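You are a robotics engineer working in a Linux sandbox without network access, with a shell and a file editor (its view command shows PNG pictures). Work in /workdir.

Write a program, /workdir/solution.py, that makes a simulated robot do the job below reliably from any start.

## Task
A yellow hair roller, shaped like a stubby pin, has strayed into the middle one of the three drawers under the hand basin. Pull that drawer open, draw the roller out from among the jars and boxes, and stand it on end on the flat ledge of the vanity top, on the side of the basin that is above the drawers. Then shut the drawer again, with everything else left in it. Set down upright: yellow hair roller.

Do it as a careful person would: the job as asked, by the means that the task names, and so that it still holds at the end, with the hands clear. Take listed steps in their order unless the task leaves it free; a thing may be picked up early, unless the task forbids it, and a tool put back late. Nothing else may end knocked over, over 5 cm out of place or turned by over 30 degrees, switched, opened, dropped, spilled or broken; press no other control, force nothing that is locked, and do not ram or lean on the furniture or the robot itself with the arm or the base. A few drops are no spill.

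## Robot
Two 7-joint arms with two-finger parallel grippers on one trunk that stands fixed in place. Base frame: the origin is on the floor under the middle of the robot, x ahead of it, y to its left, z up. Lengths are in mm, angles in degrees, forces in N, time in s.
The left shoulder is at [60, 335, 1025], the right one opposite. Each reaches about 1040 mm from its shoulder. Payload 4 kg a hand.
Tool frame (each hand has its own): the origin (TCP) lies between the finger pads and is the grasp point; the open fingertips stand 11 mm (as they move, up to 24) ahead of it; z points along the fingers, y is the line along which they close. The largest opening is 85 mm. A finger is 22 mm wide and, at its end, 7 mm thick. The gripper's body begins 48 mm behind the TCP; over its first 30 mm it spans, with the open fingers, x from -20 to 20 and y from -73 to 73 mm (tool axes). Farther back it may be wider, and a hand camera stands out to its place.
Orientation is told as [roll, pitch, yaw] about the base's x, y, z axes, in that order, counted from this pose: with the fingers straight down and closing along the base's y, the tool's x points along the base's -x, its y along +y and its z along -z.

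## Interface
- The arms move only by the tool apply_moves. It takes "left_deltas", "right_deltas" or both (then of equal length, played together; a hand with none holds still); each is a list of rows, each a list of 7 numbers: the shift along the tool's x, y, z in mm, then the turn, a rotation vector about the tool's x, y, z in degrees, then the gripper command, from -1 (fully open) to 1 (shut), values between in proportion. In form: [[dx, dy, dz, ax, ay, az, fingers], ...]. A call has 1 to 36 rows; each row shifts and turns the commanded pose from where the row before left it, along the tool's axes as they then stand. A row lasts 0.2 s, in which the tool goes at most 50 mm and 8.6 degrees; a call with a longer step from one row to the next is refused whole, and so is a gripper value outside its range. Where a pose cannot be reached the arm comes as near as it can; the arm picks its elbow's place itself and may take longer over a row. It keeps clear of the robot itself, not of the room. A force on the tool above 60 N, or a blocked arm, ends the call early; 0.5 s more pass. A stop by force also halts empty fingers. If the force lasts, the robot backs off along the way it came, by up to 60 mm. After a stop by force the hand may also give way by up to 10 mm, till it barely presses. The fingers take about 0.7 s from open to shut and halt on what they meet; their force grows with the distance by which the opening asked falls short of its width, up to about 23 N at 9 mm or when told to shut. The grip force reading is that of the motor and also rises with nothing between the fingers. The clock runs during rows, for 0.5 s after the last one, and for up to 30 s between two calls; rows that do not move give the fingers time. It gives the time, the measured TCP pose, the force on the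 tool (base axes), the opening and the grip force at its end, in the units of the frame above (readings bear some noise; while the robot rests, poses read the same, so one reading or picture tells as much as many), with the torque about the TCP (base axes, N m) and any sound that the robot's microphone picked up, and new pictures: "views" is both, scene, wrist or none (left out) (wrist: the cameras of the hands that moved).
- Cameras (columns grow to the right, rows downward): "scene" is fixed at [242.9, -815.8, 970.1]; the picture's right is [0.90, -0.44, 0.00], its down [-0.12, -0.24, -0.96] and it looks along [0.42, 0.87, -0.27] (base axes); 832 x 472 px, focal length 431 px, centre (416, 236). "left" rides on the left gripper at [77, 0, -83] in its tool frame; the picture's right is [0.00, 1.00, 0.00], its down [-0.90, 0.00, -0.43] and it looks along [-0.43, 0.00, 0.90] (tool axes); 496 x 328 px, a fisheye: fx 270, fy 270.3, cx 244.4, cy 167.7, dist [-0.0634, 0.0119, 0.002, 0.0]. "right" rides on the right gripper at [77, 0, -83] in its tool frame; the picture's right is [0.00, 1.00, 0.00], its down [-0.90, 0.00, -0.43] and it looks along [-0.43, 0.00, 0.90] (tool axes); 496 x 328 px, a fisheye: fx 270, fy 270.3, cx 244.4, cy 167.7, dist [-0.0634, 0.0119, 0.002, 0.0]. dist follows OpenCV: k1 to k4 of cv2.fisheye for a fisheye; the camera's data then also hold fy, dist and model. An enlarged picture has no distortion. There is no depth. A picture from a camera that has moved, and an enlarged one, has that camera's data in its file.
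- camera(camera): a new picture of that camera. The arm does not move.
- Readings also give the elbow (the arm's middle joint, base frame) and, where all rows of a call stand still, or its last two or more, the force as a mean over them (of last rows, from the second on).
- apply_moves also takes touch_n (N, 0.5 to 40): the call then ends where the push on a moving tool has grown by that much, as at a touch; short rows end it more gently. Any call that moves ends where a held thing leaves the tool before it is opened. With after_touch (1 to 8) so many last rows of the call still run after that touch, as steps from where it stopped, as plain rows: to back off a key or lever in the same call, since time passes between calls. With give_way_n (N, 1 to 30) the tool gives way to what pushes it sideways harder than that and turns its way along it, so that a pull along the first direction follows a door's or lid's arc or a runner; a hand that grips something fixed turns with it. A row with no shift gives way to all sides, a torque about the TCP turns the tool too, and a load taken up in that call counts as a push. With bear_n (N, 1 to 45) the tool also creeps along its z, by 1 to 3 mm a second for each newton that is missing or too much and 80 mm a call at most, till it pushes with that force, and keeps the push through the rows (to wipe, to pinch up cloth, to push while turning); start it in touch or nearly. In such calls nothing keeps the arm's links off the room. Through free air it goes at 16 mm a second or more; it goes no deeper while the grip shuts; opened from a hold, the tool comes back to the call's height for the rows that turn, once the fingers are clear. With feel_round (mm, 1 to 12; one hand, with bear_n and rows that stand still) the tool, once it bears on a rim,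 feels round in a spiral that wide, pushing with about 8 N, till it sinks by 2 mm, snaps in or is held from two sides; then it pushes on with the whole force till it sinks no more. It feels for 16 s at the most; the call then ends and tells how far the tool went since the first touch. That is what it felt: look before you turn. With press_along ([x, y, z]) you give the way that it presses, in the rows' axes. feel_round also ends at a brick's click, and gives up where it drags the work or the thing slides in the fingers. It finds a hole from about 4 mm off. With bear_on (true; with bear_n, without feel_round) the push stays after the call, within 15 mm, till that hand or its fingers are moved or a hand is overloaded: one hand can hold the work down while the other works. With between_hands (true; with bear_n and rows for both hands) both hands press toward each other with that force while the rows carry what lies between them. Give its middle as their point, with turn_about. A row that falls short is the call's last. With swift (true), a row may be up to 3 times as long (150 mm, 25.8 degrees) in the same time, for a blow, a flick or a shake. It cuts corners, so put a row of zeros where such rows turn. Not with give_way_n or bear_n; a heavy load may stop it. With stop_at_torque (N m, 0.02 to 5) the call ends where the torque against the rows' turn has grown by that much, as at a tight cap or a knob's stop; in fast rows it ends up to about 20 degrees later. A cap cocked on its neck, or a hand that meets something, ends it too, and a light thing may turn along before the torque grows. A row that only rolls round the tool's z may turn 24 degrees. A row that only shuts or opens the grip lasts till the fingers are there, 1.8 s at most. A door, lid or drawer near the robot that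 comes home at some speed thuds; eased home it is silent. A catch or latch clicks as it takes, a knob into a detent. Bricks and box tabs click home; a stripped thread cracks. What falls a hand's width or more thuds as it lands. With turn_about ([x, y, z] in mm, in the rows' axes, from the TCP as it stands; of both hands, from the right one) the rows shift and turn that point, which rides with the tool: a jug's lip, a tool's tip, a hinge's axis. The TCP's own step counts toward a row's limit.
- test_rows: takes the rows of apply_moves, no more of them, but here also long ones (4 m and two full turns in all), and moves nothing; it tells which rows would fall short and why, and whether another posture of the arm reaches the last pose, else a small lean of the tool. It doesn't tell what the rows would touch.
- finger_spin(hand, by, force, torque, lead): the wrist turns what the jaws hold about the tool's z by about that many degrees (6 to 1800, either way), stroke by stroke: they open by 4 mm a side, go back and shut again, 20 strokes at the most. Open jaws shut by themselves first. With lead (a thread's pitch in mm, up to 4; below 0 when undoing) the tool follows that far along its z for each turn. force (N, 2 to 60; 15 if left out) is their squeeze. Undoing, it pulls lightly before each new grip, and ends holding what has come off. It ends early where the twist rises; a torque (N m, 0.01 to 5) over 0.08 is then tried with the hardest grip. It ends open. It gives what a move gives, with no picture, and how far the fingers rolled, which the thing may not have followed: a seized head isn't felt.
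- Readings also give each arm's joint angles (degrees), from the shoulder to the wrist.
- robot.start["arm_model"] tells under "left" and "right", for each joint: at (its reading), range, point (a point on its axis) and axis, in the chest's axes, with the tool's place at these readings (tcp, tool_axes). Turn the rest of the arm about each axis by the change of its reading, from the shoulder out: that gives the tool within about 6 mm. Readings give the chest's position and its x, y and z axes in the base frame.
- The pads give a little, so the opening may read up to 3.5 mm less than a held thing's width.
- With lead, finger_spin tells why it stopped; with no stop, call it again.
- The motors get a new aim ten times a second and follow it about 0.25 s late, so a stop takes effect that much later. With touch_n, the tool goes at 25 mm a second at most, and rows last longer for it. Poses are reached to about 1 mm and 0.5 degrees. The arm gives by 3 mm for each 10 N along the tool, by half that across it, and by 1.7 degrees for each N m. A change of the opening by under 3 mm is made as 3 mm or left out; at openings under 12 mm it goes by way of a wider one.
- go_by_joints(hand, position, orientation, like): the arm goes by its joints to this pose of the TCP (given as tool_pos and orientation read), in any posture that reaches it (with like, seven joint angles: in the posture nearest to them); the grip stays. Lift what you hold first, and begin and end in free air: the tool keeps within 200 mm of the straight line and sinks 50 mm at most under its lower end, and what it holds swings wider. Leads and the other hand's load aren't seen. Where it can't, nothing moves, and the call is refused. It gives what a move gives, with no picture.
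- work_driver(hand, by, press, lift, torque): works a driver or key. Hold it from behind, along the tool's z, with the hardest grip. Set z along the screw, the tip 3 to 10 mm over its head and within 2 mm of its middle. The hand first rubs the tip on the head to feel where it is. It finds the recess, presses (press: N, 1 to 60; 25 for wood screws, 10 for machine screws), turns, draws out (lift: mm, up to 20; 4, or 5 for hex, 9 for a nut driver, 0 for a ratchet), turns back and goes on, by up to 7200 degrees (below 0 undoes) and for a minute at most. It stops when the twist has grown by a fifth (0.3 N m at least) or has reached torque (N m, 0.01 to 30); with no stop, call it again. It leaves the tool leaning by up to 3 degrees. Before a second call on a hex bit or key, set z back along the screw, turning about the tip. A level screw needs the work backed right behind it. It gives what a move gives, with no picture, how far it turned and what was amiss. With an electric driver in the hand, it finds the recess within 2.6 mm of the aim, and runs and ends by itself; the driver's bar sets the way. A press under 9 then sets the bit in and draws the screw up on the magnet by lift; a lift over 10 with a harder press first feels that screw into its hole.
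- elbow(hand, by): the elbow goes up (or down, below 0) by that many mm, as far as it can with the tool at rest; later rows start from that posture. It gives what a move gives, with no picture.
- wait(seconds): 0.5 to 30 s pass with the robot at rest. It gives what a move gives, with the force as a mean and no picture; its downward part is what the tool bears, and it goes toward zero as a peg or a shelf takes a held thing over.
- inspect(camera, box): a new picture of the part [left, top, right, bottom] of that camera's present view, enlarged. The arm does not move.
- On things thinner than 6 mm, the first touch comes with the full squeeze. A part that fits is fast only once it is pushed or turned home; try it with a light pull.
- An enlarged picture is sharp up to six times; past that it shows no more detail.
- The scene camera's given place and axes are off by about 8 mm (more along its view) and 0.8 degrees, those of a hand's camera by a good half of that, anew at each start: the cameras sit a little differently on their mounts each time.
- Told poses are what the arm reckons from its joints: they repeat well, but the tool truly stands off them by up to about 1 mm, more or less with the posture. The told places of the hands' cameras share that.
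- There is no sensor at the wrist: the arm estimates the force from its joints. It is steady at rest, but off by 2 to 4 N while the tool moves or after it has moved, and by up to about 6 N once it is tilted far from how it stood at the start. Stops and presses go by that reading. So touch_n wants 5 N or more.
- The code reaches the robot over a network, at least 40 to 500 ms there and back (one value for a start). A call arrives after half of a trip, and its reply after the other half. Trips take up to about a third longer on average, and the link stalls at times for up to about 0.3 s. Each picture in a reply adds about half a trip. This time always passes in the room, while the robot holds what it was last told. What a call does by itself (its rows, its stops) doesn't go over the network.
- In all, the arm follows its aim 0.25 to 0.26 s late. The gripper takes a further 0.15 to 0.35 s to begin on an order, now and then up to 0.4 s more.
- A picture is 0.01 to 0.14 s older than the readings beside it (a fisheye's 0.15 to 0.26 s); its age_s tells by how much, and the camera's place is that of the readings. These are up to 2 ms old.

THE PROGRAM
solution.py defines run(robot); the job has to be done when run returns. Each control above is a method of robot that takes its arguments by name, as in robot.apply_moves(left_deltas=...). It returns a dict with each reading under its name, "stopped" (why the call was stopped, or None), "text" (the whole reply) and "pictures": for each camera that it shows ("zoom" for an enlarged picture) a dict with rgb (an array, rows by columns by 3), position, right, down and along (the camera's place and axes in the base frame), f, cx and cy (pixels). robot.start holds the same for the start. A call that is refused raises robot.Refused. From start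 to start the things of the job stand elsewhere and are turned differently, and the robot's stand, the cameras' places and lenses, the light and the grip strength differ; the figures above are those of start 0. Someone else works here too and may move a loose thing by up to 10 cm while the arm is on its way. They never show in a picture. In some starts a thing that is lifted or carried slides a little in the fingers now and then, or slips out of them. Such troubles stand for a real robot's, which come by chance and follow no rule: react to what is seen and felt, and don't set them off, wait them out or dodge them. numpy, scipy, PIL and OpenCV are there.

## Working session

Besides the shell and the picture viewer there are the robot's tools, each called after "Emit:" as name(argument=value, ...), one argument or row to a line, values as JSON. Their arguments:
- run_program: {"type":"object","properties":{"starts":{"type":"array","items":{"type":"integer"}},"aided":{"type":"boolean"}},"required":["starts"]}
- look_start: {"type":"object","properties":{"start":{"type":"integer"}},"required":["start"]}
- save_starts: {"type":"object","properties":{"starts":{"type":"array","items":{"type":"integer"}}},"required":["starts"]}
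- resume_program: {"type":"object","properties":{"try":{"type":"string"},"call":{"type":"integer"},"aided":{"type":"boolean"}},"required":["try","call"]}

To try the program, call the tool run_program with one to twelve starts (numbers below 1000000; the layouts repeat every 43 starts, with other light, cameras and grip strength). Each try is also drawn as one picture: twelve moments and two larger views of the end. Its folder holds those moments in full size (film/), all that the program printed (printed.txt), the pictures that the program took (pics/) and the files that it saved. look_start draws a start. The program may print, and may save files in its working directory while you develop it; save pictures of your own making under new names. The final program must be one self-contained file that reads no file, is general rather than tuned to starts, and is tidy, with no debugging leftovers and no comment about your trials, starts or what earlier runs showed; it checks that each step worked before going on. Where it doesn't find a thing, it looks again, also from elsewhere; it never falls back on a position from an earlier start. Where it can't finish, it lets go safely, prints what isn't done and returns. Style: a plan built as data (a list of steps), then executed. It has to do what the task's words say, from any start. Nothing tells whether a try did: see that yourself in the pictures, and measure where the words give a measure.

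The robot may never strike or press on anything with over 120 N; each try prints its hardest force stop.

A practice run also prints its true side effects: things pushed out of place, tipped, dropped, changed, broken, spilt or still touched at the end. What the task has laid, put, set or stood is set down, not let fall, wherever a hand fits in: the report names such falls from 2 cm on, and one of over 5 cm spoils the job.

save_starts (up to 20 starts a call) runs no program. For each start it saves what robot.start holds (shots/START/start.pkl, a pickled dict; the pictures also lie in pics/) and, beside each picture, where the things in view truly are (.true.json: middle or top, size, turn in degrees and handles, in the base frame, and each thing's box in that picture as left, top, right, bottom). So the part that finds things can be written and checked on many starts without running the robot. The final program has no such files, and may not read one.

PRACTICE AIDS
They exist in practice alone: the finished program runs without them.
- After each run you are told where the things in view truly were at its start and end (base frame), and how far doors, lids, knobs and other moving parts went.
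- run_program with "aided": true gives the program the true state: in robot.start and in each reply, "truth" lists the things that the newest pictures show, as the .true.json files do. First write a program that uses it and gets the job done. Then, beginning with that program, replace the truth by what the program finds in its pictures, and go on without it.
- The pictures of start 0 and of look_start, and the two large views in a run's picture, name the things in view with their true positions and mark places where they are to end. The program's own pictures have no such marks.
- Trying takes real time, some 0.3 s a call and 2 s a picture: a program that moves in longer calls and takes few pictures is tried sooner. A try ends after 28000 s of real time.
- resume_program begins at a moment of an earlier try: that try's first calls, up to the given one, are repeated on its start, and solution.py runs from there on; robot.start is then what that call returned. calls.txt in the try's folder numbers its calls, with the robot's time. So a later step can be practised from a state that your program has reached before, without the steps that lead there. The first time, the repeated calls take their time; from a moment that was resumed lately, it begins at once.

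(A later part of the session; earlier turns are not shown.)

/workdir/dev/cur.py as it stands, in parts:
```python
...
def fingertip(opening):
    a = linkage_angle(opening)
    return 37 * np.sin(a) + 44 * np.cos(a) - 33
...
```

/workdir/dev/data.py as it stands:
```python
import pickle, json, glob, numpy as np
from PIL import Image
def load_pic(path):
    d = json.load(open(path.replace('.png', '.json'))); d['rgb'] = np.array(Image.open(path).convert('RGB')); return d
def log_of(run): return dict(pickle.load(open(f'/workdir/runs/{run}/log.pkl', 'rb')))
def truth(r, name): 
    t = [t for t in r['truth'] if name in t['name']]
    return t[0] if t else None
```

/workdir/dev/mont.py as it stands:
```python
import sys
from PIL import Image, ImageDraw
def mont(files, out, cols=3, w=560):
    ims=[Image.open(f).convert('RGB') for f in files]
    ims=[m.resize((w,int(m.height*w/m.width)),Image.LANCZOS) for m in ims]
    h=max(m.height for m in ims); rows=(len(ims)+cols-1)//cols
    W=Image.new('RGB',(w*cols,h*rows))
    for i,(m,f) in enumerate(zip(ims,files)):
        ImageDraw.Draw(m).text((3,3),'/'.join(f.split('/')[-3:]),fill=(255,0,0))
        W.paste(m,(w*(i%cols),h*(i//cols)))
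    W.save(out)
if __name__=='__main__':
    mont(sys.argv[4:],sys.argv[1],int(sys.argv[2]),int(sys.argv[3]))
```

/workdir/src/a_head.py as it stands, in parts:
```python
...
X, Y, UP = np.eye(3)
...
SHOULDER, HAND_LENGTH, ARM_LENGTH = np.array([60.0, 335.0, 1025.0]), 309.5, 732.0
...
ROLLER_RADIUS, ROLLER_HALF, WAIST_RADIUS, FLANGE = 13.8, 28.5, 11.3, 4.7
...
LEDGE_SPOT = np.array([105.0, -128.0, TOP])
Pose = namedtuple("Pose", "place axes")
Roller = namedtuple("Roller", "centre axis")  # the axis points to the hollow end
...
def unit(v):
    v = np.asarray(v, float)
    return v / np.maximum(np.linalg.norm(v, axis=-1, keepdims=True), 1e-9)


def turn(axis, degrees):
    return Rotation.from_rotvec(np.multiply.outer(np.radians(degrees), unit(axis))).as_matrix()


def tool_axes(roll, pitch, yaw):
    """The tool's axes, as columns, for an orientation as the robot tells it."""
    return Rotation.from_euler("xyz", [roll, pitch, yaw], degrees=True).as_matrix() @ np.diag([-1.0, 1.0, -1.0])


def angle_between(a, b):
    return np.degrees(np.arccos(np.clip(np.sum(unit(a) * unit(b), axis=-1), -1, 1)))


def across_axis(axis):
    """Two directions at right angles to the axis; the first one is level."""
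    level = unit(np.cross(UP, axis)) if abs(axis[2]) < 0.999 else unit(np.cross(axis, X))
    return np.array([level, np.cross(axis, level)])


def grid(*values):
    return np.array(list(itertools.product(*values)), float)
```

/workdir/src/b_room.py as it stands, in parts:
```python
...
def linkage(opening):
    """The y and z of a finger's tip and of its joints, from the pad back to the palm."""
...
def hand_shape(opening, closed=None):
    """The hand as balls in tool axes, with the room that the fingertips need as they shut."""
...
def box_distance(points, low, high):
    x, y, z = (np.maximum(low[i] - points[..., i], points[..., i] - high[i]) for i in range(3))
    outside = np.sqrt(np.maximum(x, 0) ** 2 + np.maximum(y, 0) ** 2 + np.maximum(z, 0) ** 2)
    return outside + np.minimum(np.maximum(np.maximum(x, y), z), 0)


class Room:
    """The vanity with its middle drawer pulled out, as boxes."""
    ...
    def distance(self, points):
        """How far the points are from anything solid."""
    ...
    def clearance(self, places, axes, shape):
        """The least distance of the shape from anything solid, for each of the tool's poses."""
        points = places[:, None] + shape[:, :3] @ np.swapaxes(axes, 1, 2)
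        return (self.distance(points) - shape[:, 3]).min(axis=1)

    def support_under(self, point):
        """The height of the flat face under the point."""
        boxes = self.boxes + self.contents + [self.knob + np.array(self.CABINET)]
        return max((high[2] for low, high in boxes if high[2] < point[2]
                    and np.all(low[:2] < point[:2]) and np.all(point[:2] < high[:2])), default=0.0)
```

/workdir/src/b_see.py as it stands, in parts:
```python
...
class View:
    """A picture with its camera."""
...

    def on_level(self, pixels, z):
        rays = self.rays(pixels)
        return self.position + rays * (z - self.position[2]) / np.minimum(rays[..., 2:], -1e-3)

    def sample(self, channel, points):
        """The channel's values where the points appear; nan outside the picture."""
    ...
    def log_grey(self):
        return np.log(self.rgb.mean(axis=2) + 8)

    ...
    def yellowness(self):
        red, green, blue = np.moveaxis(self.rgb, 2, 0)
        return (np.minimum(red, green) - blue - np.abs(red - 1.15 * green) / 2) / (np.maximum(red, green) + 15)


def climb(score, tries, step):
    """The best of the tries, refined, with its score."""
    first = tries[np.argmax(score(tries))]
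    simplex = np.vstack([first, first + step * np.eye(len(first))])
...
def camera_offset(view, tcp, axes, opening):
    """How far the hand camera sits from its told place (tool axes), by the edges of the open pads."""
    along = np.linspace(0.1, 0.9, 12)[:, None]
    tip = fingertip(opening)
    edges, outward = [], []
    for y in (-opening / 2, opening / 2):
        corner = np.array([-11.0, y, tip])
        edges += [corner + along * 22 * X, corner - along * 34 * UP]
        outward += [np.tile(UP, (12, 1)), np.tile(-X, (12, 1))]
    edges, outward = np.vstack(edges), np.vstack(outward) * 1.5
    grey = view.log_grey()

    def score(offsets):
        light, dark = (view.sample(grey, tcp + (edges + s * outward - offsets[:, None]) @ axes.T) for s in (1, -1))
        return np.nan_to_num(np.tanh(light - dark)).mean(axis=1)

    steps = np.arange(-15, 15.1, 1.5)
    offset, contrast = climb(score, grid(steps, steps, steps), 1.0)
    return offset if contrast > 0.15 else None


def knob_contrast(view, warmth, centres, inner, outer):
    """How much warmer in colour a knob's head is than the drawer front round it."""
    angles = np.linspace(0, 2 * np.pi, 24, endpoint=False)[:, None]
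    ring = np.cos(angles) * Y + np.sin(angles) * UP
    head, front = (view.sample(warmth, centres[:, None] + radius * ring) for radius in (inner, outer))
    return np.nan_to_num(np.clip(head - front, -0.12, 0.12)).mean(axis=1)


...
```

```bash
cd /workdir; cat > src/d_plan.py <<'E'
# ---------------------------------------------------------------- planning grips

# A way to hold the roller: how it lies in tool axes before and after the fingers shut.
Hold = namedtuple("Hold", "before after opening width cost")


def lean_and_heading(axes):
    """The tool's lean from straight down (a rotation vector) and its heading within the wrist's range."""
    fingers = axes[..., 2]
    lean = unit(np.cross(-UP, fingers)) * np.radians(angle_between(-UP, fingers))[..., None]
    upright = Rotation.from_rotvec(-lean).as_matrix() @ axes
    return lean, (np.degrees(np.arctan2(-upright[..., 0, 1], upright[..., 1, 1])) + 45) % 360 - 45


def side_hold(angle, depth, rise, skew, margin):
    """The pads on the roller's sides, the hand at an angle to its axis; None if they would cover too little."""
    axis = turn(Y, -angle) @ -UP
    skewed = unit(axis + np.tan(np.radians(skew)) * Y)
    along = np.arange(-ROLLER_HALF, ROLLER_HALF)[:, None] - rise
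    line, skewed_line = depth * UP + along * axis, depth * UP + along * skewed
    covered = np.sum((np.abs(line[:, 0]) < 11) & (line[:, 2] < 23) & (line[:, 2] > -13))
    opening = 2 * (ROLLER_RADIUS + margin + np.abs(skewed_line[np.abs(skewed_line[:, 0]) < 17, 1]).max())
    cost = 0.35 * max(32 - covered, 0) + 0.3 * abs(rise) + 0.25 * (depth - 8) + 0.7 * abs(skew) + 0.5 * (10 - margin)
    before, after = (Roller(depth * UP - rise * a, a) for a in (skewed, axis))
    return Hold(before, after, opening, 2 * ROLLER_RADIUS, cost) if covered >= 16 else None


def end_hold(depth, side, margin):
    """The pads on the roller's ends."""
    roller = Roller(depth * UP, side * Y)
    return Hold(roller, roller, 2 * (ROLLER_HALF + margin), 2 * ROLLER_HALF, 0.4 * depth + 0.5 * (10 - margin))


def all_holds():
    angles, margins = [*range(-165, 180, 15), 37, 52, 68], (4, 10)
    holds = [side_hold(*p) for p in itertools.product(angles, (8, 14, 19), (-6, 2, 10, 17), (-22, -11, 0, 11, 22), margins)]
    holds += [end_hold(*p) for p in itertools.product((12, 19), (-1, 1), margins)]
    return sorted(filter(None, holds), key=lambda hold: hold.cost)


def poses_for(held, roller):
    """The tool's poses, all round the roller's axis, that bring a roller so held to that place."""
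    across = unit(np.cross(held.axis, X if abs(held.axis[1]) > 0.7 else np.cross(Y, held.axis)))
    in_tool = np.array([held.axis, across, np.cross(held.axis, across)])
    in_room = np.vstack([roller.axis, across_axis(roller.axis)]).T
    axes = turn(roller.axis, np.arange(0, 360, 7.5)) @ in_room @ in_tool
    return roller.centre - axes @ held.centre, axes


def rated_poses(room, held, roller, shape):
    """Pairs of cost and pose, the best first; cheap where the hand has room and the arm is at ease."""
    places, axes = poses_for(held, roller)
    stretch = np.linalg.norm(places - HAND_LENGTH * axes[..., 2] - SHOULDER, axis=1)
    twist = np.abs(lean_and_heading(axes)[1] - 135)
    able = (stretch < ARM_LENGTH) & (stretch > 300) & (axes[:, 2, 2] < -0.2) & (twist < 170)
    places, axes, stretch, twist = places[able], axes[able], stretch[able], twist[able]
    clear = np.maximum(room.clearance(places, axes, shape), 0)
    costs = 40 * np.exp(-clear / 4) + np.maximum(stretch - 680, 0) ** 2 / 200 + twist / 40
    return [(costs[i], Pose(places[i], axes[i])) for i in np.argsort(costs) if clear[i] > 1]


def standing_goal(room):
    return Roller(room.knob + LEDGE_SPOT + ROLLER_HALF * UP, UP)


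def rated_grips(room, roller, must_stand=False):
    """Triples of cost, hold and pose, the best first. A hold that cannot stand the roller up costs extra."""
    grips, best = [], np.inf
    for hold in all_holds():
        if hold.cost > best + 3:
            break
        shape = hand_shape(hold.opening, hold.width)
        poses = rated_poses(room, hold.before, roller, shape)
        stands = rated_poses(room, hold.after, standing_goal(room), shape) if poses else []
        if poses and (stands or not must_stand):
            extra = hold.cost + (stands[0][0] if stands else 40)
            grips += [(cost + extra, hold, pose) for cost, pose in poses]
            best = min(best, poses[0][0] + extra)
    return sorted(grips, key=lambda grip: grip[0])


E
cat > dev/test_map.py <<'E'
import sys,time
exec(open('src/a_head.py').read()+open('src/b_room.py').read()+open('src/d_plan.py').read())
np.set_printoptions(precision=1,suppress=True,linewidth=200)
def room_of(k):
    room=Room(np.array([*k,371.])); o=room.open_knob*[1,1,0]
    for x in (91,164,236): room.contents.append(o+np.array([[x-32,-45,290],[x+32,45,330]]))
    for x in (96,180): room.contents.append(o+np.array([[x-37,67,290],[x+37,141,361]]))
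    return room
def show(room,g):
    c,h,p=g; ang=np.degrees(np.arctan2(h.after.axis[0],-h.after.axis[2]))
    lean,head=lean_and_heading(p.axes)
    return 'cost %.0f ang %.0f skew %.0f ctr %s open %d hcost %.1f tilt %.0f head %.0f clear %.1f stretch %.0f'%(c,ang,np.degrees(np.arcsin(h.before.axis[1])),h.after.centre,h.opening,h.cost,np.degrees(np.linalg.norm(lean)),head,room.clearance(p.place[None],p.axes[None],hand_shape(h.opening,h.width))[0],np.linalg.norm(p.place-HAND_LENGTH*p.axes[:,2]-SHOULDER))
if __name__=='__main__':
    print(len(all_holds()),len(hand_shape(50)))
    for k in ((648,7),(748,57),(698,7)):
        room=room_of(k)
        for x,y in ((100,-137),(145,-137),(115,-124),(102,-105),(100,-77),(145,-77),(70,-130)):
            t=time.time(); g=rated_grips(room,Roller(room.open_knob+[x,y,-81+28.5],UP))
            print(k,x,y,len(g),show(room,g[0]) if g else None,'%.1fs'%(time.time()-t))
E
python3 dev/test_map.py
```

```text
3098 166
(648, 7) 100 -137 21 cost 54 ang 45 skew 22 ctr [-7.1  0.  26.1] open 54 hcost 27.6 tilt 49 head 99 clear 3.7 stretch 723 3.5s
(648, 7) 145 -137 172 cost 24 ang 45 skew 0 ctr [-1.4  0.  20.4] open 47 hcost 6.8 tilt 45 head 90 clear 3.7 stretch 689 3.4s
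(648, 7) 115 -124 600 cost 12 ang 30 skew 0 ctr [-1.   0.  20.7] open 47 hcost 5.1 tilt 30 head 75 clear 8.4 stretch 687 1.7s
(648, 7) 102 -105 547 cost 11 ang 30 skew 0 ctr [-1.   0.  15.7] open 47 hcost 2.1 tilt 30 head 60 clear 10.1 stretch 706 1.6s
(648, 7) 100 -77 553 cost 15 ang 30 skew 0 ctr [-5.   0.  16.7] open 35 hcost 6.0 tilt 30 head 60 clear 7.8 stretch 692 2.2s
(648, 7) 145 -77 1070 cost 5 ang 30 skew 0 ctr [-5.   0.  16.7] open 47 hcost 3.0 tilt 30 head 90 clear 15.2 stretch 661 0.7s
(648, 7) 70 -130 0 None 3.6s
(748, 57) 100 -137 0 None 3.2s
(748, 57) 145 -137 62 cost 37 ang 37 skew -11 ctr [-1.2  0.  20.6] open 58 hcost 14.2 tilt 38 head 86 clear 3.3 stretch 701 3.1s
(748, 57) 115 -124 189 cost 37 ang 37 skew 0 ctr [-1.2  0.  20.6] open 47 hcost 6.5 tilt 37 head 82 clear 3.9 stretch 728 3.4s
(748, 57) 102 -105 137 cost 51 ang 37 skew -11 ctr [-10.2   0.   32.6] open 46 hcost 24.1 tilt 38 head 56 clear 5.3 stretch 730 3.4s
(748, 57) 100 -77 44 cost 54 ang 37 skew -11 ctr [-10.2   0.   32.6] open 46 hcost 24.1 tilt 38 head 56 clear 3.3 stretch 721 3.4s
(748, 57) 145 -77 947 cost 11 ang 45 skew 0 ctr [-12.   0.  20.] open 47 hcost 6.8 tilt 45 head 105 clear 10.9 stretch 687 1.2s
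(748, 57) 70 -130 0 None 3.3s
(698, 7) 100 -137 0 None 3.2s
(698, 7) 145 -137 108 cost 32 ang 37 skew 0 ctr [-1.2  0.  20.6] open 47 hcost 6.5 tilt 37 head 90 clear 3.3 stretch 716 3.2s
(698, 7) 115 -124 522 cost 24 ang 37 skew 0 ctr [-6.  0. 27.] open 47 hcost 8.9 tilt 37 head 75 clear 8.7 stretch 723 3.5s
(698, 7) 102 -105 377 cost 27 ang 37 skew 0 ctr [-6.  0. 22.] open 47 hcost 5.5 tilt 37 head 68 clear 6.8 stretch 730 3.6s
(698, 7) 100 -77 232 cost 27 ang 37 skew 0 ctr [-6.  0. 27.] open 47 hcost 8.9 tilt 37 head 68 clear 6.0 stretch 717 3.6s
(698, 7) 145 -77 799 cost 8 ang 37 skew 0 ctr [-6.  0. 16.] open 47 hcost 3.0 tilt 37 head 98 clear 10.4 stretch 681 0.9s
(698, 7) 70 -130 0 None 3.5s
```

```bash
cd /workdir; cat > dev/test_lying.py <<'E'
import sys; sys.path.insert(0,'dev')
from test_map import *
from multiprocessing import Pool
def sample(rng,room):
    while True:
        c=room.open_knob+[rng.uniform(62,230),rng.uniform(-138,-57),-81+13.8]; a=turn(UP,rng.uniform(0,360))@X
        pts=c+np.array([s*28.5*a+t*13.8*np.cross(UP,a) for s in(-1,0,1) for t in(-1,1)])
        if room.distance(pts).min()>0: return Roller(c,a)
def one(arg):
    k,i=arg; room=room_of(k); r=sample(np.random.default_rng(i),room); g=rated_grips(room,r)
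    kind='none' if not g else ('stand' if rated_poses(room,g[0][1].after,standing_goal(room),hand_shape(g[0][1].opening,g[0][1].width)) else 'stage')
    return k,(r.centre-room.open_knob)[:2],np.degrees(np.arctan2(r.axis[1],r.axis[0])),kind,show(room,g[0]) if g else ''
if __name__=='__main__':
    with Pool(2) as p:
        for k in ((648,57),(698,57),(748,57)):
            res=p.map(one,[(k,i) for i in range(50)])
            print(k,{n:sum(r[3]==n for r in res) for n in('stand','stage','none')})
            if k[0]==648:
                for r in res[:30]: print(r[1],'%.0f'%r[2],r[3],r[4])
            else: print([(int(r[1][0]),int(r[1][1]),int(r[2])) for r in res if r[3]=='none'])
E
OMP_NUM_THREADS=1 python3 dev/test_lying.py
```

```text
(648, 57) {'stand': 20, 'stage': 25, 'none': 5}
[ 169.  -116.1] 15 stage cost 54 ang -0 skew -90 ctr [ 0.  0. 19.] open 77 hcost 7.6 tilt 30 head 105 clear 7.6 stretch 655
[ 221.4 -112.7] 152 stand cost 35 ang -60 skew 11 ctr [ 8.7  0.  24. ] open 55 hcost 17.3 tilt 30 head 141 clear 4.0 stretch 647
[ 106.  -113.8] -67 stage cost 96 ang -105 skew 22 ctr [ 9.7  0.  16.4] open 49 hcost 27.6 tilt 19 head 272 clear 1.9 stretch 676
[  76.4 -118.8] -72 none 
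[220.4 -96.6] -9 stage cost 75 ang 105 skew 0 ctr [ 5.8  0.  20.6] open 35 hcost 11.1 tilt 17 head 172 clear 2.2 stretch 677
[197.2 -72.6] -174 stand cost 36 ang -75 skew 0 ctr [16.4  0.  23.4] open 35 hcost 14.3 tilt 15 head 186 clear 3.3 stretch 670
[ 152.4 -110.2] 133 stand cost 33 ang -60 skew 11 ctr [ 1.7  0.  20. ] open 55 hcost 14.9 tilt 30 head 122 clear 4.0 stretch 620
[  99.8 -113.7] -46 stage cost 91 ang 180 skew 90 ctr [ 0.  0. 19.] open 65 hcost 10.6 tilt 30 head 224 clear 1.8 stretch 731
[ 135.6 -107.8] 39 stand cost 32 ang 75 skew 11 ctr [-1.9  0.  19.5] open 54 hcost 14.5 tilt 15 head 230 clear 6.2 stretch 713
[ 208.2 -114.8] -143 stage cost 61 ang 180 skew 90 ctr [ 0.  0. 19.] open 65 hcost 10.6 tilt 30 head 127 clear 5.5 stretch 653
[ 87.1 -96.5] 49 stand cost 27 ang 68 skew 0 ctr [-1.9  0.  19.7] open 35 hcost 9.5 tilt 22 head 229 clear 4.1 stretch 687
[ 83.6 -97.6] -143 stage cost 59 ang -105 skew 0 ctr [-5.8  0.  20.6] open 47 hcost 8.1 tilt 15 head 217 clear 6.2 stretch 689
[  92.1 -109.7] 83 stand cost 58 ang 75 skew -22 ctr [-9.7  0.  21.6] open 49 hcost 27.6 tilt 19 head 242 clear 2.0 stretch 700
[ 227.4 -114.8] -67 stage cost 62 ang 120 skew 0 ctr [-1.7  0.  18. ] open 47 hcost 7.2 tilt 30 head 113 clear 4.0 stretch 682
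[ 201.6 -108.8] -107 stage cost 71 ang -105 skew 0 ctr [ 1.9  0.  18.5] open 47 hcost 6.8 tilt 15 head 253 clear 6.2 stretch 731
[ 182.8 -110. ] 165 stand cost 44 ang -60 skew 22 ctr [ 1.7  0.  20. ] open 50 hcost 25.6 tilt 30 head 143 clear 4.0 stretch 629
[ 157.2 -103.1] 34 stand cost 38 ang 75 skew 0 ctr [-1.9  0.  19.5] open 35 hcost 9.8 tilt 17 head 213 clear 3.0 stretch 715
[ 204. -125.] -159 stage cost 62 ang 180 skew 90 ctr [ 0.  0. 19.] open 65 hcost 10.6 tilt 45 head 111 clear 5.2 stretch 672
[129.1 -79.9] 101 stand cost 22 ang 75 skew 0 ctr [-1.9  0.  19.5] open 47 hcost 6.8 tilt 15 head 281 clear 5.5 stretch 638
[  72.1 -112.8] -101 none 
[ 109.1 -100.6] 44 stand cost 21 ang 75 skew 0 ctr [-1.9  0.  19.5] open 47 hcost 6.8 tilt 15 head 224 clear 6.2 stretch 698
[193.2 -88.9] -104 stage cost 63 ang -90 skew 0 ctr [ 2.  0. 19.] open 47 hcost 6.8 tilt 8 head 256 clear 4.9 stretch 699
[ 123.5 -121.9] 32 stand cost 48 ang 75 skew 11 ctr [-16.4   0.   23.4] open 42 hcost 22.0 tilt 18 head 222 clear 2.4 stretch 696
[178.6 -86. ] 46 stand cost 40 ang 75 skew 11 ctr [ 5.8  0.  17.4] open 54 hcost 15.8 tilt 15 head 237 clear 6.2 stretch 722
[ 117.5 -105.2] -153 stage cost 73 ang -105 skew 0 ctr [-5.8  0.  20.6] open 35 hcost 11.1 tilt 17 head 206 clear 3.0 stretch 699
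[ 99.9 -75.9] -30 stage cost 61 ang 90 skew 0 ctr [-10.   0.  19.] open 35 hcost 12.2 tilt 0 head 150 clear 6.0 stretch 671
[ 144.6 -119. ] 24 stand cost 56 ang 75 skew 11 ctr [-16.4   0.   23.4] open 42 hcost 22.0 tilt 18 head 214 clear 2.2 stretch 722
[ 179.2 -112.6] 44 stand cost 41 ang 75 skew 0 ctr [-1.9  0.  19.5] open 35 hcost 9.8 tilt 17 head 223 clear 3.0 stretch 721
[ 193.9 -111.3] -65 stage cost 60 ang -105 skew 0 ctr [ 1.9  0.  18.5] open 47 hcost 6.8 tilt 15 head 295 clear 6.2 stretch 688
[ 106.6 -127.5] 7 none 
(698, 57) {'stand': 15, 'stage': 27, 'none': 8}
[(76, -118, -71), (99, -113, -45), (92, -109, 82), (72, -112, -101), (106, -127, 7), (88, -91, 135), (92, -105, -38), (82, -117, 146)]
(748, 57) {'stand': 9, 'stage': 26, 'none': 15}
[(105, -113, -66), (76, -118, -71), (197, -72, -174), (99, -113, -45), (87, -96, 48), (92, -109, 82), (201, -108, -107), (203, -124, -159), (72, -112, -101), (106, -127, 7), (88, -91, 135), (92, -105, -38), (222, -75, 45), (171, -134, 7), (82, -117, 146)]
```

```bash
cd /workdir; cat > dev/test_yellow.py <<'E'
import sys; sys.path.insert(0,'dev')
from data import *
exec(open('src/a_head.py').read()+open('src/b_room.py').read()+open('src/b_see.py').read())
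np.set_printoptions(precision=2,suppress=True,linewidth=200)
for run in ['008_start0','008_start1']+['009_start%d'%i for i in range(2,14)]:
    log=log_of(run); out=[]; other=0
    for n in ('over','z560','z395','inhand','relzoom'):
        if n not in log: continue
        v=View(list(log[n]['pictures'].values())[0]); y=v.yellowness()
        k,lab,st,_=cv2.connectedComponentsWithStats((y>0.33).astype(np.uint8)); i=1+np.argmax(st[1:,4])
        m=cv2.erode((lab==i).astype(np.uint8),np.ones((3,3)))>0
        far=cv2.dilate((lab==i).astype(np.uint8),np.ones((15,15)))==0
        out.append('%s %s bg %.2f'%(n,np.percentile(y[m],[3,50]),np.percentile(y[far],99.95)))
    print(run[4:],' | '.join(out))
E
python3 dev/test_yellow.py; python3 dev/mont.py /tmp/m.png 6 300 runs/009_start{2,6,7,8}/pics/*zoom.png
```

```text
start0 over [0.4  0.46] bg 0.13 | z560 [0.43 0.48] bg 0.09 | z395 [0.41 0.47] bg 0.19 | inhand [0.42 0.49] bg 0.08 | relzoom [0.42 0.51] bg 0.07
start1 over [0.39 0.45] bg 0.16 | z560 [0.39 0.46] bg 0.13 | z395 [0.39 0.45] bg 0.23 | inhand [0.38 0.47] bg 0.13 | relzoom [0.38 0.47] bg 0.14
start2 over [0.41 0.47] bg 0.16 | z560 [0.42 0.5 ] bg 0.13 | z395 [0.42 0.5 ] bg 0.27 | inhand [0.41 0.5 ] bg 0.14 | relzoom [0.41 0.5 ] bg 0.15
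start3 over [0.39 0.47] bg 0.12 | z560 [0.4  0.51] bg 0.13 | z395 [0.39 0.47] bg 0.21 | inhand [0.33 0.41] bg 0.32 | relzoom [0.38 0.46] bg 0.10
start4 over [0.43 0.48] bg 0.15 | z560 [0.41 0.5 ] bg 0.13 | z395 [0.41 0.5 ] bg 0.25 | inhand [0.41 0.5 ] bg 0.14 | relzoom [0.41 0.5 ] bg 0.14
start5 over [0.39 0.46] bg 0.13 | z560 [0.39 0.48] bg 0.11 | z395 [0.39 0.48] bg 0.22
start6 over [0.4  0.44] bg 0.13 | z560 [0.4  0.45] bg 0.07 | z395 [0.39 0.44] bg 0.18 | inhand [0.4  0.48] bg 0.13 | relzoom [0.39 0.49] bg 0.07
start7 over [0.4  0.45] bg 0.13 | z560 [0.41 0.46] bg 0.10 | z395 [0.4  0.46] bg 0.26 | inhand [0.4  0.49] bg 0.11 | relzoom [0.4  0.49] bg 0.08
start8 over [0.39 0.44] bg 0.14 | z560 [0.38 0.46] bg 0.13 | z395 [0.38 0.46] bg 0.23 | inhand [0.38 0.47] bg 0.11 | relzoom [0.37 0.46] bg 0.12
start9 over [0.44 0.49] bg 0.16 | z560 [0.44 0.51] bg 0.13 | z395 [0.43 0.51] bg 0.24 | inhand [0.4  0.45] bg 0.12 | relzoom [0.42 0.51] bg 0.10
start10 over [0.42 0.49] bg 0.17 | z560 [0.43 0.52] bg 0.13 | z395 [0.43 0.51] bg 0.24 | inhand [0.43 0.52] bg 0.12 | relzoom [0.42 0.52] bg 0.11
start11 over [0.43 0.48] bg 0.13 | z560 [0.41 0.5 ] bg 0.11 | z395 [0.41 0.5 ] bg 0.21
start12 over [0.42 0.48] bg 0.13 | z560 [0.41 0.49] bg 0.08 | z395 [0.4  0.49] bg 0.20 | inhand [0.41 0.49] bg 0.13 | relzoom [0.4 0.5] bg 0.09
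start13 over [0.43 0.49] bg 0.14 | z560 [0.43 0.5 ] bg 0.09 | z395 [0.42 0.5 ] bg 0.18
```

View /tmp/m.png

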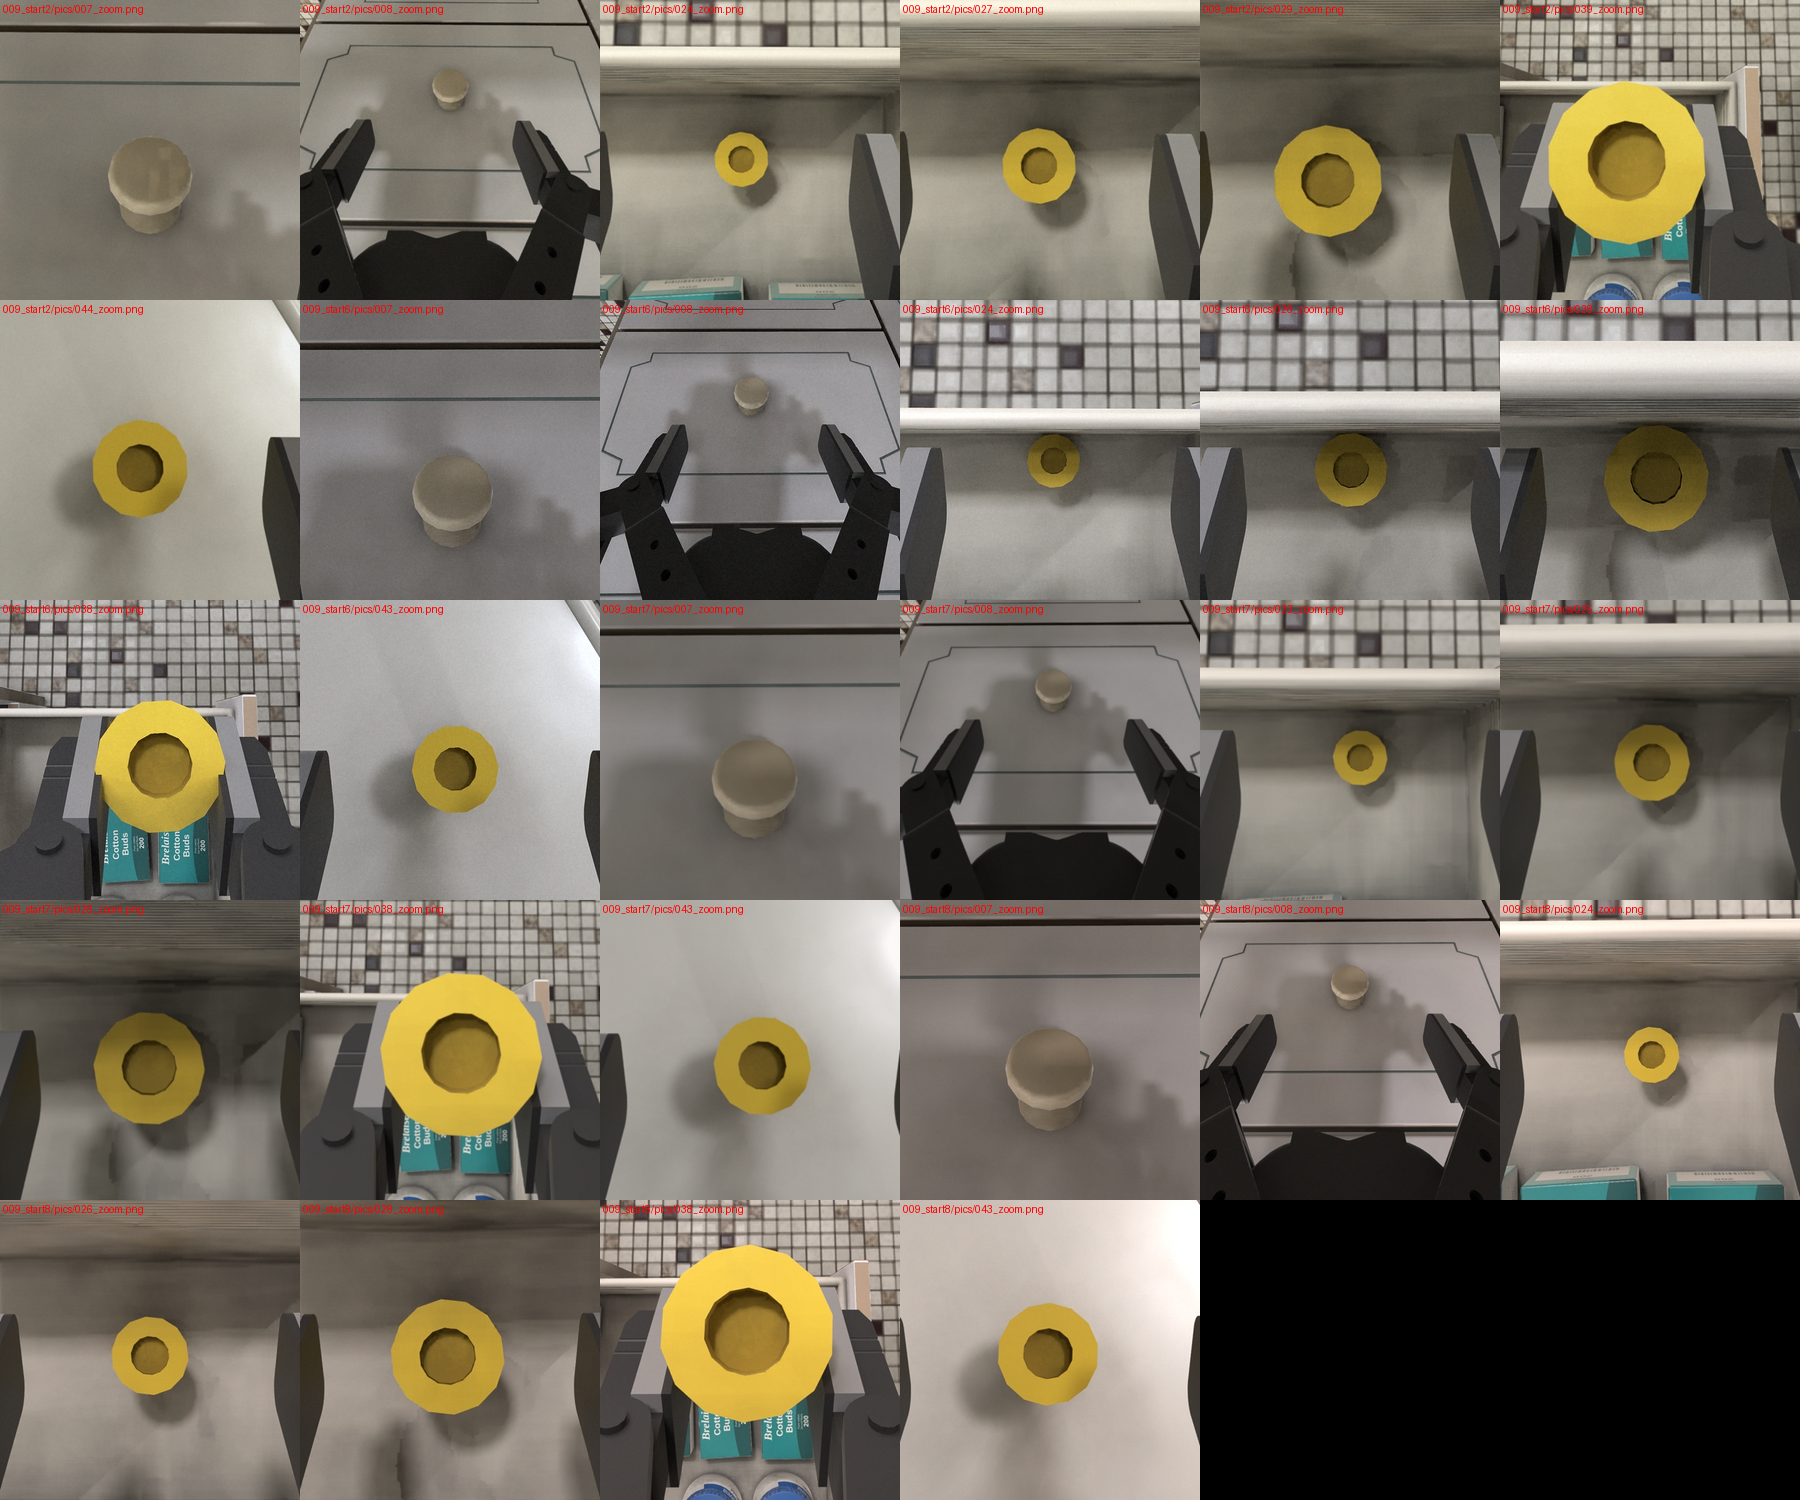

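```bash
cd /workdir; mv src/b_see.py src/c_see.py; rm src/c_roller.py; python3 - <<'E'
s=open('src/c_see.py').read()
s=s.replace('''    def on_level(self, pixels, z):
        rays = self.rays(pixels)
        return self.position + rays * (z - self.position[2]) / np.minimum(rays[..., 2:], -1e-3)

''','')
s=s.replace('''/ (np.maximum(red, green) + 15)
''','''/ (np.maximum(red, green) + 15)

    def has_hue(self, low, high):
        hue, saturation, _ = np.moveaxis(cv2.cvtColor(self.rgb / 255, cv2.COLOR_RGB2HSV), 2, 0)
        return ((low < hue) & (hue < high) & (saturation > 0.3)).astype(np.float32)
''')
s=s.replace("tip = fingertip(opening)","tip = linkage(opening)[0, 1]")
s=s[:s.index('def knob_contrast')]
s+='''def knob_contrast(view, warmth, places, height, inner, outer):
    """How much warmer in colour a knob's head at each place would be than the drawer front round it."""
    centres = np.c_[places, np.full(len(places), height)]
    ring = turn(X, np.arange(0, 360, 15)) @ Y
    head, front = (view.sample(warmth, centres[:, None] + radius * ring) for radius in (inner, outer))
    return np.nan_to_num(np.clip(head - front, -0.12, 0.12)).mean(axis=1)


def find_knob_column(view):
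    """The middle one of three knobs that stand one above the other, or None."""
    warmth = view.warmth()

    def score(places):
        each = [knob_contrast(view, warmth, places, KNOB_HEIGHT + i * KNOB_SPACING, 7, 30) for i in (-1, 0, 1)]
        return np.mean(each, axis=0) + np.min(each, axis=0)

    place, contrast = climb(score, grid(np.arange(520, 950, 6), np.arange(-300, 450, 5)), 3.0)
    return np.r_[place, KNOB_HEIGHT] if contrast > 0.06 else None


def find_knob(view, guess, within):
    """The middle of the knob's head, by its outline, at most so far in x from the guess; or None."""
    warmth = view.warmth()

    def score(places):
        return np.mean([knob_contrast(view, warmth, places, KNOB_HEIGHT, KNOB_RADIUS - gap, KNOB_RADIUS + gap)
                        for gap in (1.5, 3.0)], axis=0)

    place, contrast = climb(score, guess[:2] + grid(np.arange(-within, within, 2), np.arange(-24, 25, 2)), 1.5)
    return np.r_[place, KNOB_HEIGHT] if contrast > 0.025 else None


def find_contents(views, room):
    """Boxes round the teal cartons and the blue-lidded jars, whose tops every view shows at the same place."""
    xs, ys = np.arange(48, 312, 3), np.arange(-150, 151, 3)
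    boxes = []
    for hues, height in (((150, 198), 40), ((202, 240), 71)):
        tops = room.open_knob + grid(xs, ys, [DRAWER_FLOOR + height])
        seen = np.fmin.reduce([view.sample(view.has_hue(*hues), tops) for view in views]) > 0.5
        mask = cv2.morphologyEx(seen.reshape(len(xs), -1).astype(np.uint8), cv2.MORPH_CLOSE, np.ones((3, 3), np.uint8))
        count, labels = cv2.connectedComponents(mask)
        patches = [tops[labels.ravel() == label] for label in range(1, count)]
        boxes += [np.array([p.min(axis=0) - [4, 4, height], p.max(axis=0) + [4, 4, 0]]) for p in patches if len(p) > 40]
    return boxes


# ---------------------------------------------------------------- seeing the roller

Sighting = namedtuple("Sighting", "view rays")  # rays through the roller's outline


def yellow_patch(view, zone):
    """The outline, in pixels, of the largest yellow patch that may lie in the zone (a box); or None."""
    mask = cv2.morphologyEx((view.yellowness() > 0.28).astype(np.uint8), cv2.MORPH_CLOSE, np.ones((3, 3), np.uint8))
    patches = cv2.findContours(mask, cv2.RETR_EXTERNAL, cv2.CHAIN_APPROX_NONE)[0]
    for patch in sorted(patches, key=cv2.contourArea, reverse=True):
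        pixels = patch[:, 0].astype(float)
        sight_line = view.position + np.arange(40, 900, 5)[:, None] * view.rays(pixels.mean(axis=0))
        if cv2.contourArea(patch) > 30 and box_distance(sight_line, *zone).min() < 0:
            return pixels
    return None


def ring_distance(along, across, half, radius):
    along, across = np.abs(along) - half, across - radius
    return np.hypot(np.maximum(along, 0), np.maximum(across, 0)) + np.minimum(np.maximum(along, across), 0)


def outline_misses(roller, origin, rays):
    """By how much each ray passes the spool (above 0) or cuts into it (below 0)."""
    depths = (rays @ (roller.centre - origin))[:, None] + np.arange(-34, 34.1, 1.0)
    points = origin - roller.centre + depths[..., None] * rays[:, None]
    along = points @ roller.axis
    across = np.sqrt(np.maximum(np.sum(points ** 2, axis=-1) - along ** 2, 0))
    waist = ring_distance(along, across, ROLLER_HALF, WAIST_RADIUS)
    flanges = ring_distance(np.abs(along) - ROLLER_HALF + FLANGE / 2, across, FLANGE / 2, ROLLER_RADIUS)
    return np.minimum(waist, flanges).min(axis=1)


def fit_roller(sightings, guess, shifts, turns=(), stiffness=0.0):
    """The guess, shifted and its axis swung along the given directions till it fits the outlines; and the misfit."""
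    shifts, turns = np.reshape(shifts, (-1, 3)), np.reshape(turns, (-1, 3))
    # Each camera may stand a little off its told place, at a price.
    prices = np.repeat([stiffness, 3 * stiffness, 0.7], [len(shifts), len(turns), 3 * len(sightings)])

    def unpack(values):
        shift, swing, slack = np.split(values, [len(shifts), len(shifts) + len(turns)])
        return Roller(guess.centre + shift @ shifts, unit(guess.axis + swing @ turns / ROLLER_HALF)), slack.reshape(-1, 3)

    def residuals(values):
        roller, slacks = unpack(values)
        misses = np.concatenate([outline_misses(roller, view.position + slack, rays)
                                 for (view, rays), slack in zip(sightings, slacks)])
        # Where something hides a part of the roller, the outline cuts in: that counts for little.
        return np.r_[np.where(misses < 0, 0.8 * np.tanh(misses / 0.8), misses), prices * values]

    def slopes(values):
        return np.transpose([residuals(values + step) for step in 0.2 * np.eye(len(values))] - residuals(values)) / 0.2

    fit = least_squares(residuals, np.zeros(len(prices)), slopes, loss="soft_l1", x_scale=3.0, max_nfev=25)
    return unpack(fit.x)[0], np.sqrt(np.mean(fit.fun ** 2))


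def freedoms(roller):
    """The directions in which a roller that stands, lies or leans can shift, and those in which its axis can swing."""
    if abs(roller.axis[2]) > 0.9999:
        return [X, Y], []
    if abs(roller.axis[2]) < 0.0001:
        return [X, Y], across_axis(roller.axis)[:1]
    return np.eye(3), across_axis(roller.axis)


def locate_roller(room, sightings):
    """The roller's pose from its outlines in two or more views, and the misfit."""
    normals = [np.eye(3) - np.outer(d, d) for d in (unit(rays.mean(axis=0)) for _, rays in sightings)]
    centre = np.linalg.solve(sum(normals), sum(n @ view.position for n, (view, _) in zip(normals, sightings)))
    axes = [UP, *(turn(UP, np.arange(0, 180, 20)) @ X), *(turn(UP, np.arange(0, 360, 30)) @ unit(X + UP))]
    guesses = sorted((Roller(centre, axis) for axis in axes),
                     key=lambda g: sum(np.abs(outline_misses(g, view.position, rays)).mean() for view, rays in sightings))
    roller, misfit = min((fit_roller(sightings, g, np.eye(3), across_axis(g.axis)) for g in guesses[:4]), key=lambda f: f[1])
    for axis, height in ((UP, ROLLER_HALF), (unit(roller.axis * [1, 1, 0]), ROLLER_RADIUS)):
        resting = Roller(np.r_[roller.centre[:2], room.support_under(roller.centre) + height], axis)
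        if abs(axis @ roller.axis) > np.cos(np.radians(8)) and abs(resting.centre[2] - roller.centre[2]) < 9:
            roller, misfit = fit_roller(sightings, resting, *freedoms(resting))
    return with_hollow_ahead(roller, sightings), misfit


def with_hollow_ahead(roller, sightings):
    """The roller with its axis toward the hollow end, as far as the views show an end."""
    ring = turn(roller.axis, np.arange(0, 360, 20)) @ across_axis(roller.axis)[0]
    vote = 0.0
    for sighting in sightings:
        view = sighting.view
        toward = unit(view.position - roller.centre)
        end = np.sign(toward @ roller.axis)
        face = fit_roller([sighting], roller, across_axis(toward))[0].centre + end * ROLLER_HALF * roller.axis
        facing = end * roller.axis @ unit(view.position - face)
        rim, middle, grey = face + 10 * ring, face + np.vstack([2.5 * ring, 5 * ring]), view.log_grey()
        if facing > 0.2 and np.mean(view.sample(view.yellowness(), rim) > 0.28) > 0.8:
            darker = np.nanmedian(view.sample(grey, rim)) - np.nanpercentile(view.sample(grey, middle), 25)
            vote += end * facing * (darker - 0.14)
    return Roller(roller.centre, -roller.axis) if vote < 0 else roller


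'''
open('src/c_see.py','w').write(s)
E
cat > dev/common.py <<'E'
import sys,time; sys.path.insert(0,'/workdir/dev')
from data import *
exec(''.join(open(f).read() for f in sorted(glob.glob('/workdir/src/*.py'))))
np.set_printoptions(precision=1,suppress=True,linewidth=200)
def off_of(log):
    r=log['far']; return camera_offset(View(r['pictures']['left']), np.array(r['left_tool_pos']), tool_axes(*r['left_orientation']), r['left_width'])
def view(pic, off):
    ax=np.array([pic['right'],pic['down'],pic['along']]); 
    R=ax.T@np.array([[0,1,0],[-0.9026,0,-0.4305],[-0.4305,0,0.9026]])
    return View(pic,R@off)
def sight(v):
    p=yellow_patch(v,[[-1e4]*3,[1e4]*3]); return Sighting(v,v.rays(p[np.linspace(0,len(p)-1,70).astype(int)]))
E
cat > dev/test_see2.py <<'E'
from common import *
for run in ['008_start0','008_start1']+['009_start%d'%i for i in range(2,14)]:
    log=log_of(run); off=off_of(log); out=[]
    for n in ('far','near','k2far','k2near'):
        if n not in log: continue
        k=np.array(truth(log[n],'second drawer')['handles'][0])
        f=find_knob(view(log[n]['pictures']['left'],off),k+[7,-5,0],30 if n!='far' else 150); out.append('%s %s'%(n,None if f is None else (f-k)[:2]))
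    k2=np.array(truth(log['over'],'second drawer')['handles'][0]); room=Room(k2+288*X)
    bs=find_contents([view(log[n]['pictures']['left'],off) for n in ('over','h560')],room)
    print(run[4:],' '.join(out),[tuple((b-k2)[:,:2].T.ravel().astype(int).tolist()) for b in bs])
    if run[-2:] in('t0','t3'): print([(t['name'][:4],(np.array(t['centre'])-k2)[:2].tolist(),t['size'],t['yaw']) for t in log['over']['truth'] if t['name'] in('cotton buds','cold cream')])
E
python3 dev/test_see2.py
```

```text
start0 far [-2.1 -1.3] near [ 1.8 -2.2] k2far [-1.  -2.4] k2near [-2.7 -0.1] [(59, 124, -61, 28), (131, 196, -61, 28), (203, 238, -61, 25), (59, 130, 41, 121), (137, 211, 44, 124)]
[('cott', [164.0, -17.0], [85.0, 60.0, 40.0], -87.0), ('cott', [91.0, -15.0], [85.0, 60.0, 40.0], -90.0), ('cott', [236.0, -18.0], [85.0, 60.0, 40.0], -88.0), ('cold', [180.0, 88.0], [72.0, 72.0, 68.0], -53.0), ('cold', [96.0, 86.0], [72.0, 72.0, 68.0], -54.0)]
start1 far [ 1.8 -1.5] near [-1.1  0.8] k2far [-0.7  2.4] k2near [-4.2  1.2] [(65, 127, -40, 49), (137, 199, -43, 46), (206, 235, -34, 40), (65, 136, 59, 139), (146, 220, 62, 142)]
start2 far [-3.4  5.2] near [-2.4  3.1] k2far [-0.8  3. ] k2near [-2.2  3.3] [(59, 124, -40, 49), (131, 196, -43, 46), (200, 244, -43, 40), (59, 130, 59, 139), (140, 211, 62, 142)]
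start3 far [-0.8 -3.4] near [ 1.3 -2. ] k2far [-0.8 -0.9] k2near [-0.5 -2.3] [(62, 124, -46, 43), (131, 184, -46, 40), (59, 133, 56, 136), (140, 214, 56, 136)]
[('cott', [164.0, -1.0], [85.0, 60.0, 40.0], -87.0), ('cott', [91.0, 1.0], [85.0, 60.0, 40.0], -90.0), ('cott', [236.0, -2.0], [85.0, 60.0, 40.0], -88.0), ('cold', [180.0, 104.0], [72.0, 72.0, 68.0], -53.0), ('cold', [96.0, 102.0], [72.0, 72.0, 68.0], -54.0)]
start4 far [0.8 0.1] near [ 0.2 -1.1] k2far [-1.7  0.9] k2near [-1.5  0.3] [(62, 124, -43, 46), (134, 196, -46, 43), (62, 133, 56, 136), (140, 214, 59, 136)]
start5 far [2.8 0. ] near [ 1.6 -2.5] [(56, 112, -43, 46), (128, 190, -43, 43), (197, 229, -1, 43), (56, 127, 59, 139), (134, 211, 59, 142)]
start6 far [ 2.9 -3.6] near [ 3.6 -0.8] k2far [-0.1 -1.7] k2near [ 3.5 -2.3] [(59, 124, -46, 43), (128, 199, -46, 43), (200, 265, 23, 40), (59, 133, 56, 136), (137, 214, 56, 139)]
start7 far [ 2.3 -1. ] near [-1.1 -2.7] k2far [-2.9 -1.2] k2near [-1.4 -2.7] [(50, 112, -46, 46), (119, 184, -46, 43), (50, 121, 56, 136), (128, 202, 56, 139)]
start8 far [ 4.9 -0.6] near [-1.3 -0.1] k2far [-0.8 -0.8] k2near [-1.1 -0.4] [(74, 133, -43, 46), (146, 211, -43, 43), (218, 244, -7, 43), (74, 148, 56, 136), (155, 232, 59, 139)]
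start9 far [ 0.1 -3.3] near [-2.8 -1.5] k2far [-2.2 -0.7] k2near [-0.8 -1.8] [(59, 124, -46, 40), (131, 196, -49, 40), (203, 235, -7, 37), (56, 130, 53, 130), (137, 211, 53, 133)]
start10 far [0.1 0.1] near [-1.4  0.4] k2far [-3.   0.3] k2near [-2.4 -1.9] [(62, 124, -55, 34), (134, 196, -58, 31), (206, 232, -7, 28), (59, 133, 47, 127), (140, 214, 47, 127)]
start11 far [-0.9  1.3] near [-0.4 -1.7] [(59, 124, -43, 46), (131, 196, -43, 43), (200, 226, 2, 40), (59, 133, 59, 139), (140, 214, 59, 142)]
start12 far [ 1.  -1.3] near [-1.2 -0.3] k2far [-1.9 -0.1] k2near [-1.5  0. ] [(62, 124, -43, 43), (134, 187, -46, 40), (239, 265, 11, 40), (62, 133, 56, 136), (140, 214, 59, 139)]
start13 far [-0.3 -2.2] near [ 0.6 -1.8] [(59, 124, -46, 46), (131, 196, -49, 43), (59, 130, 56, 136), (137, 211, 56, 139)]
```

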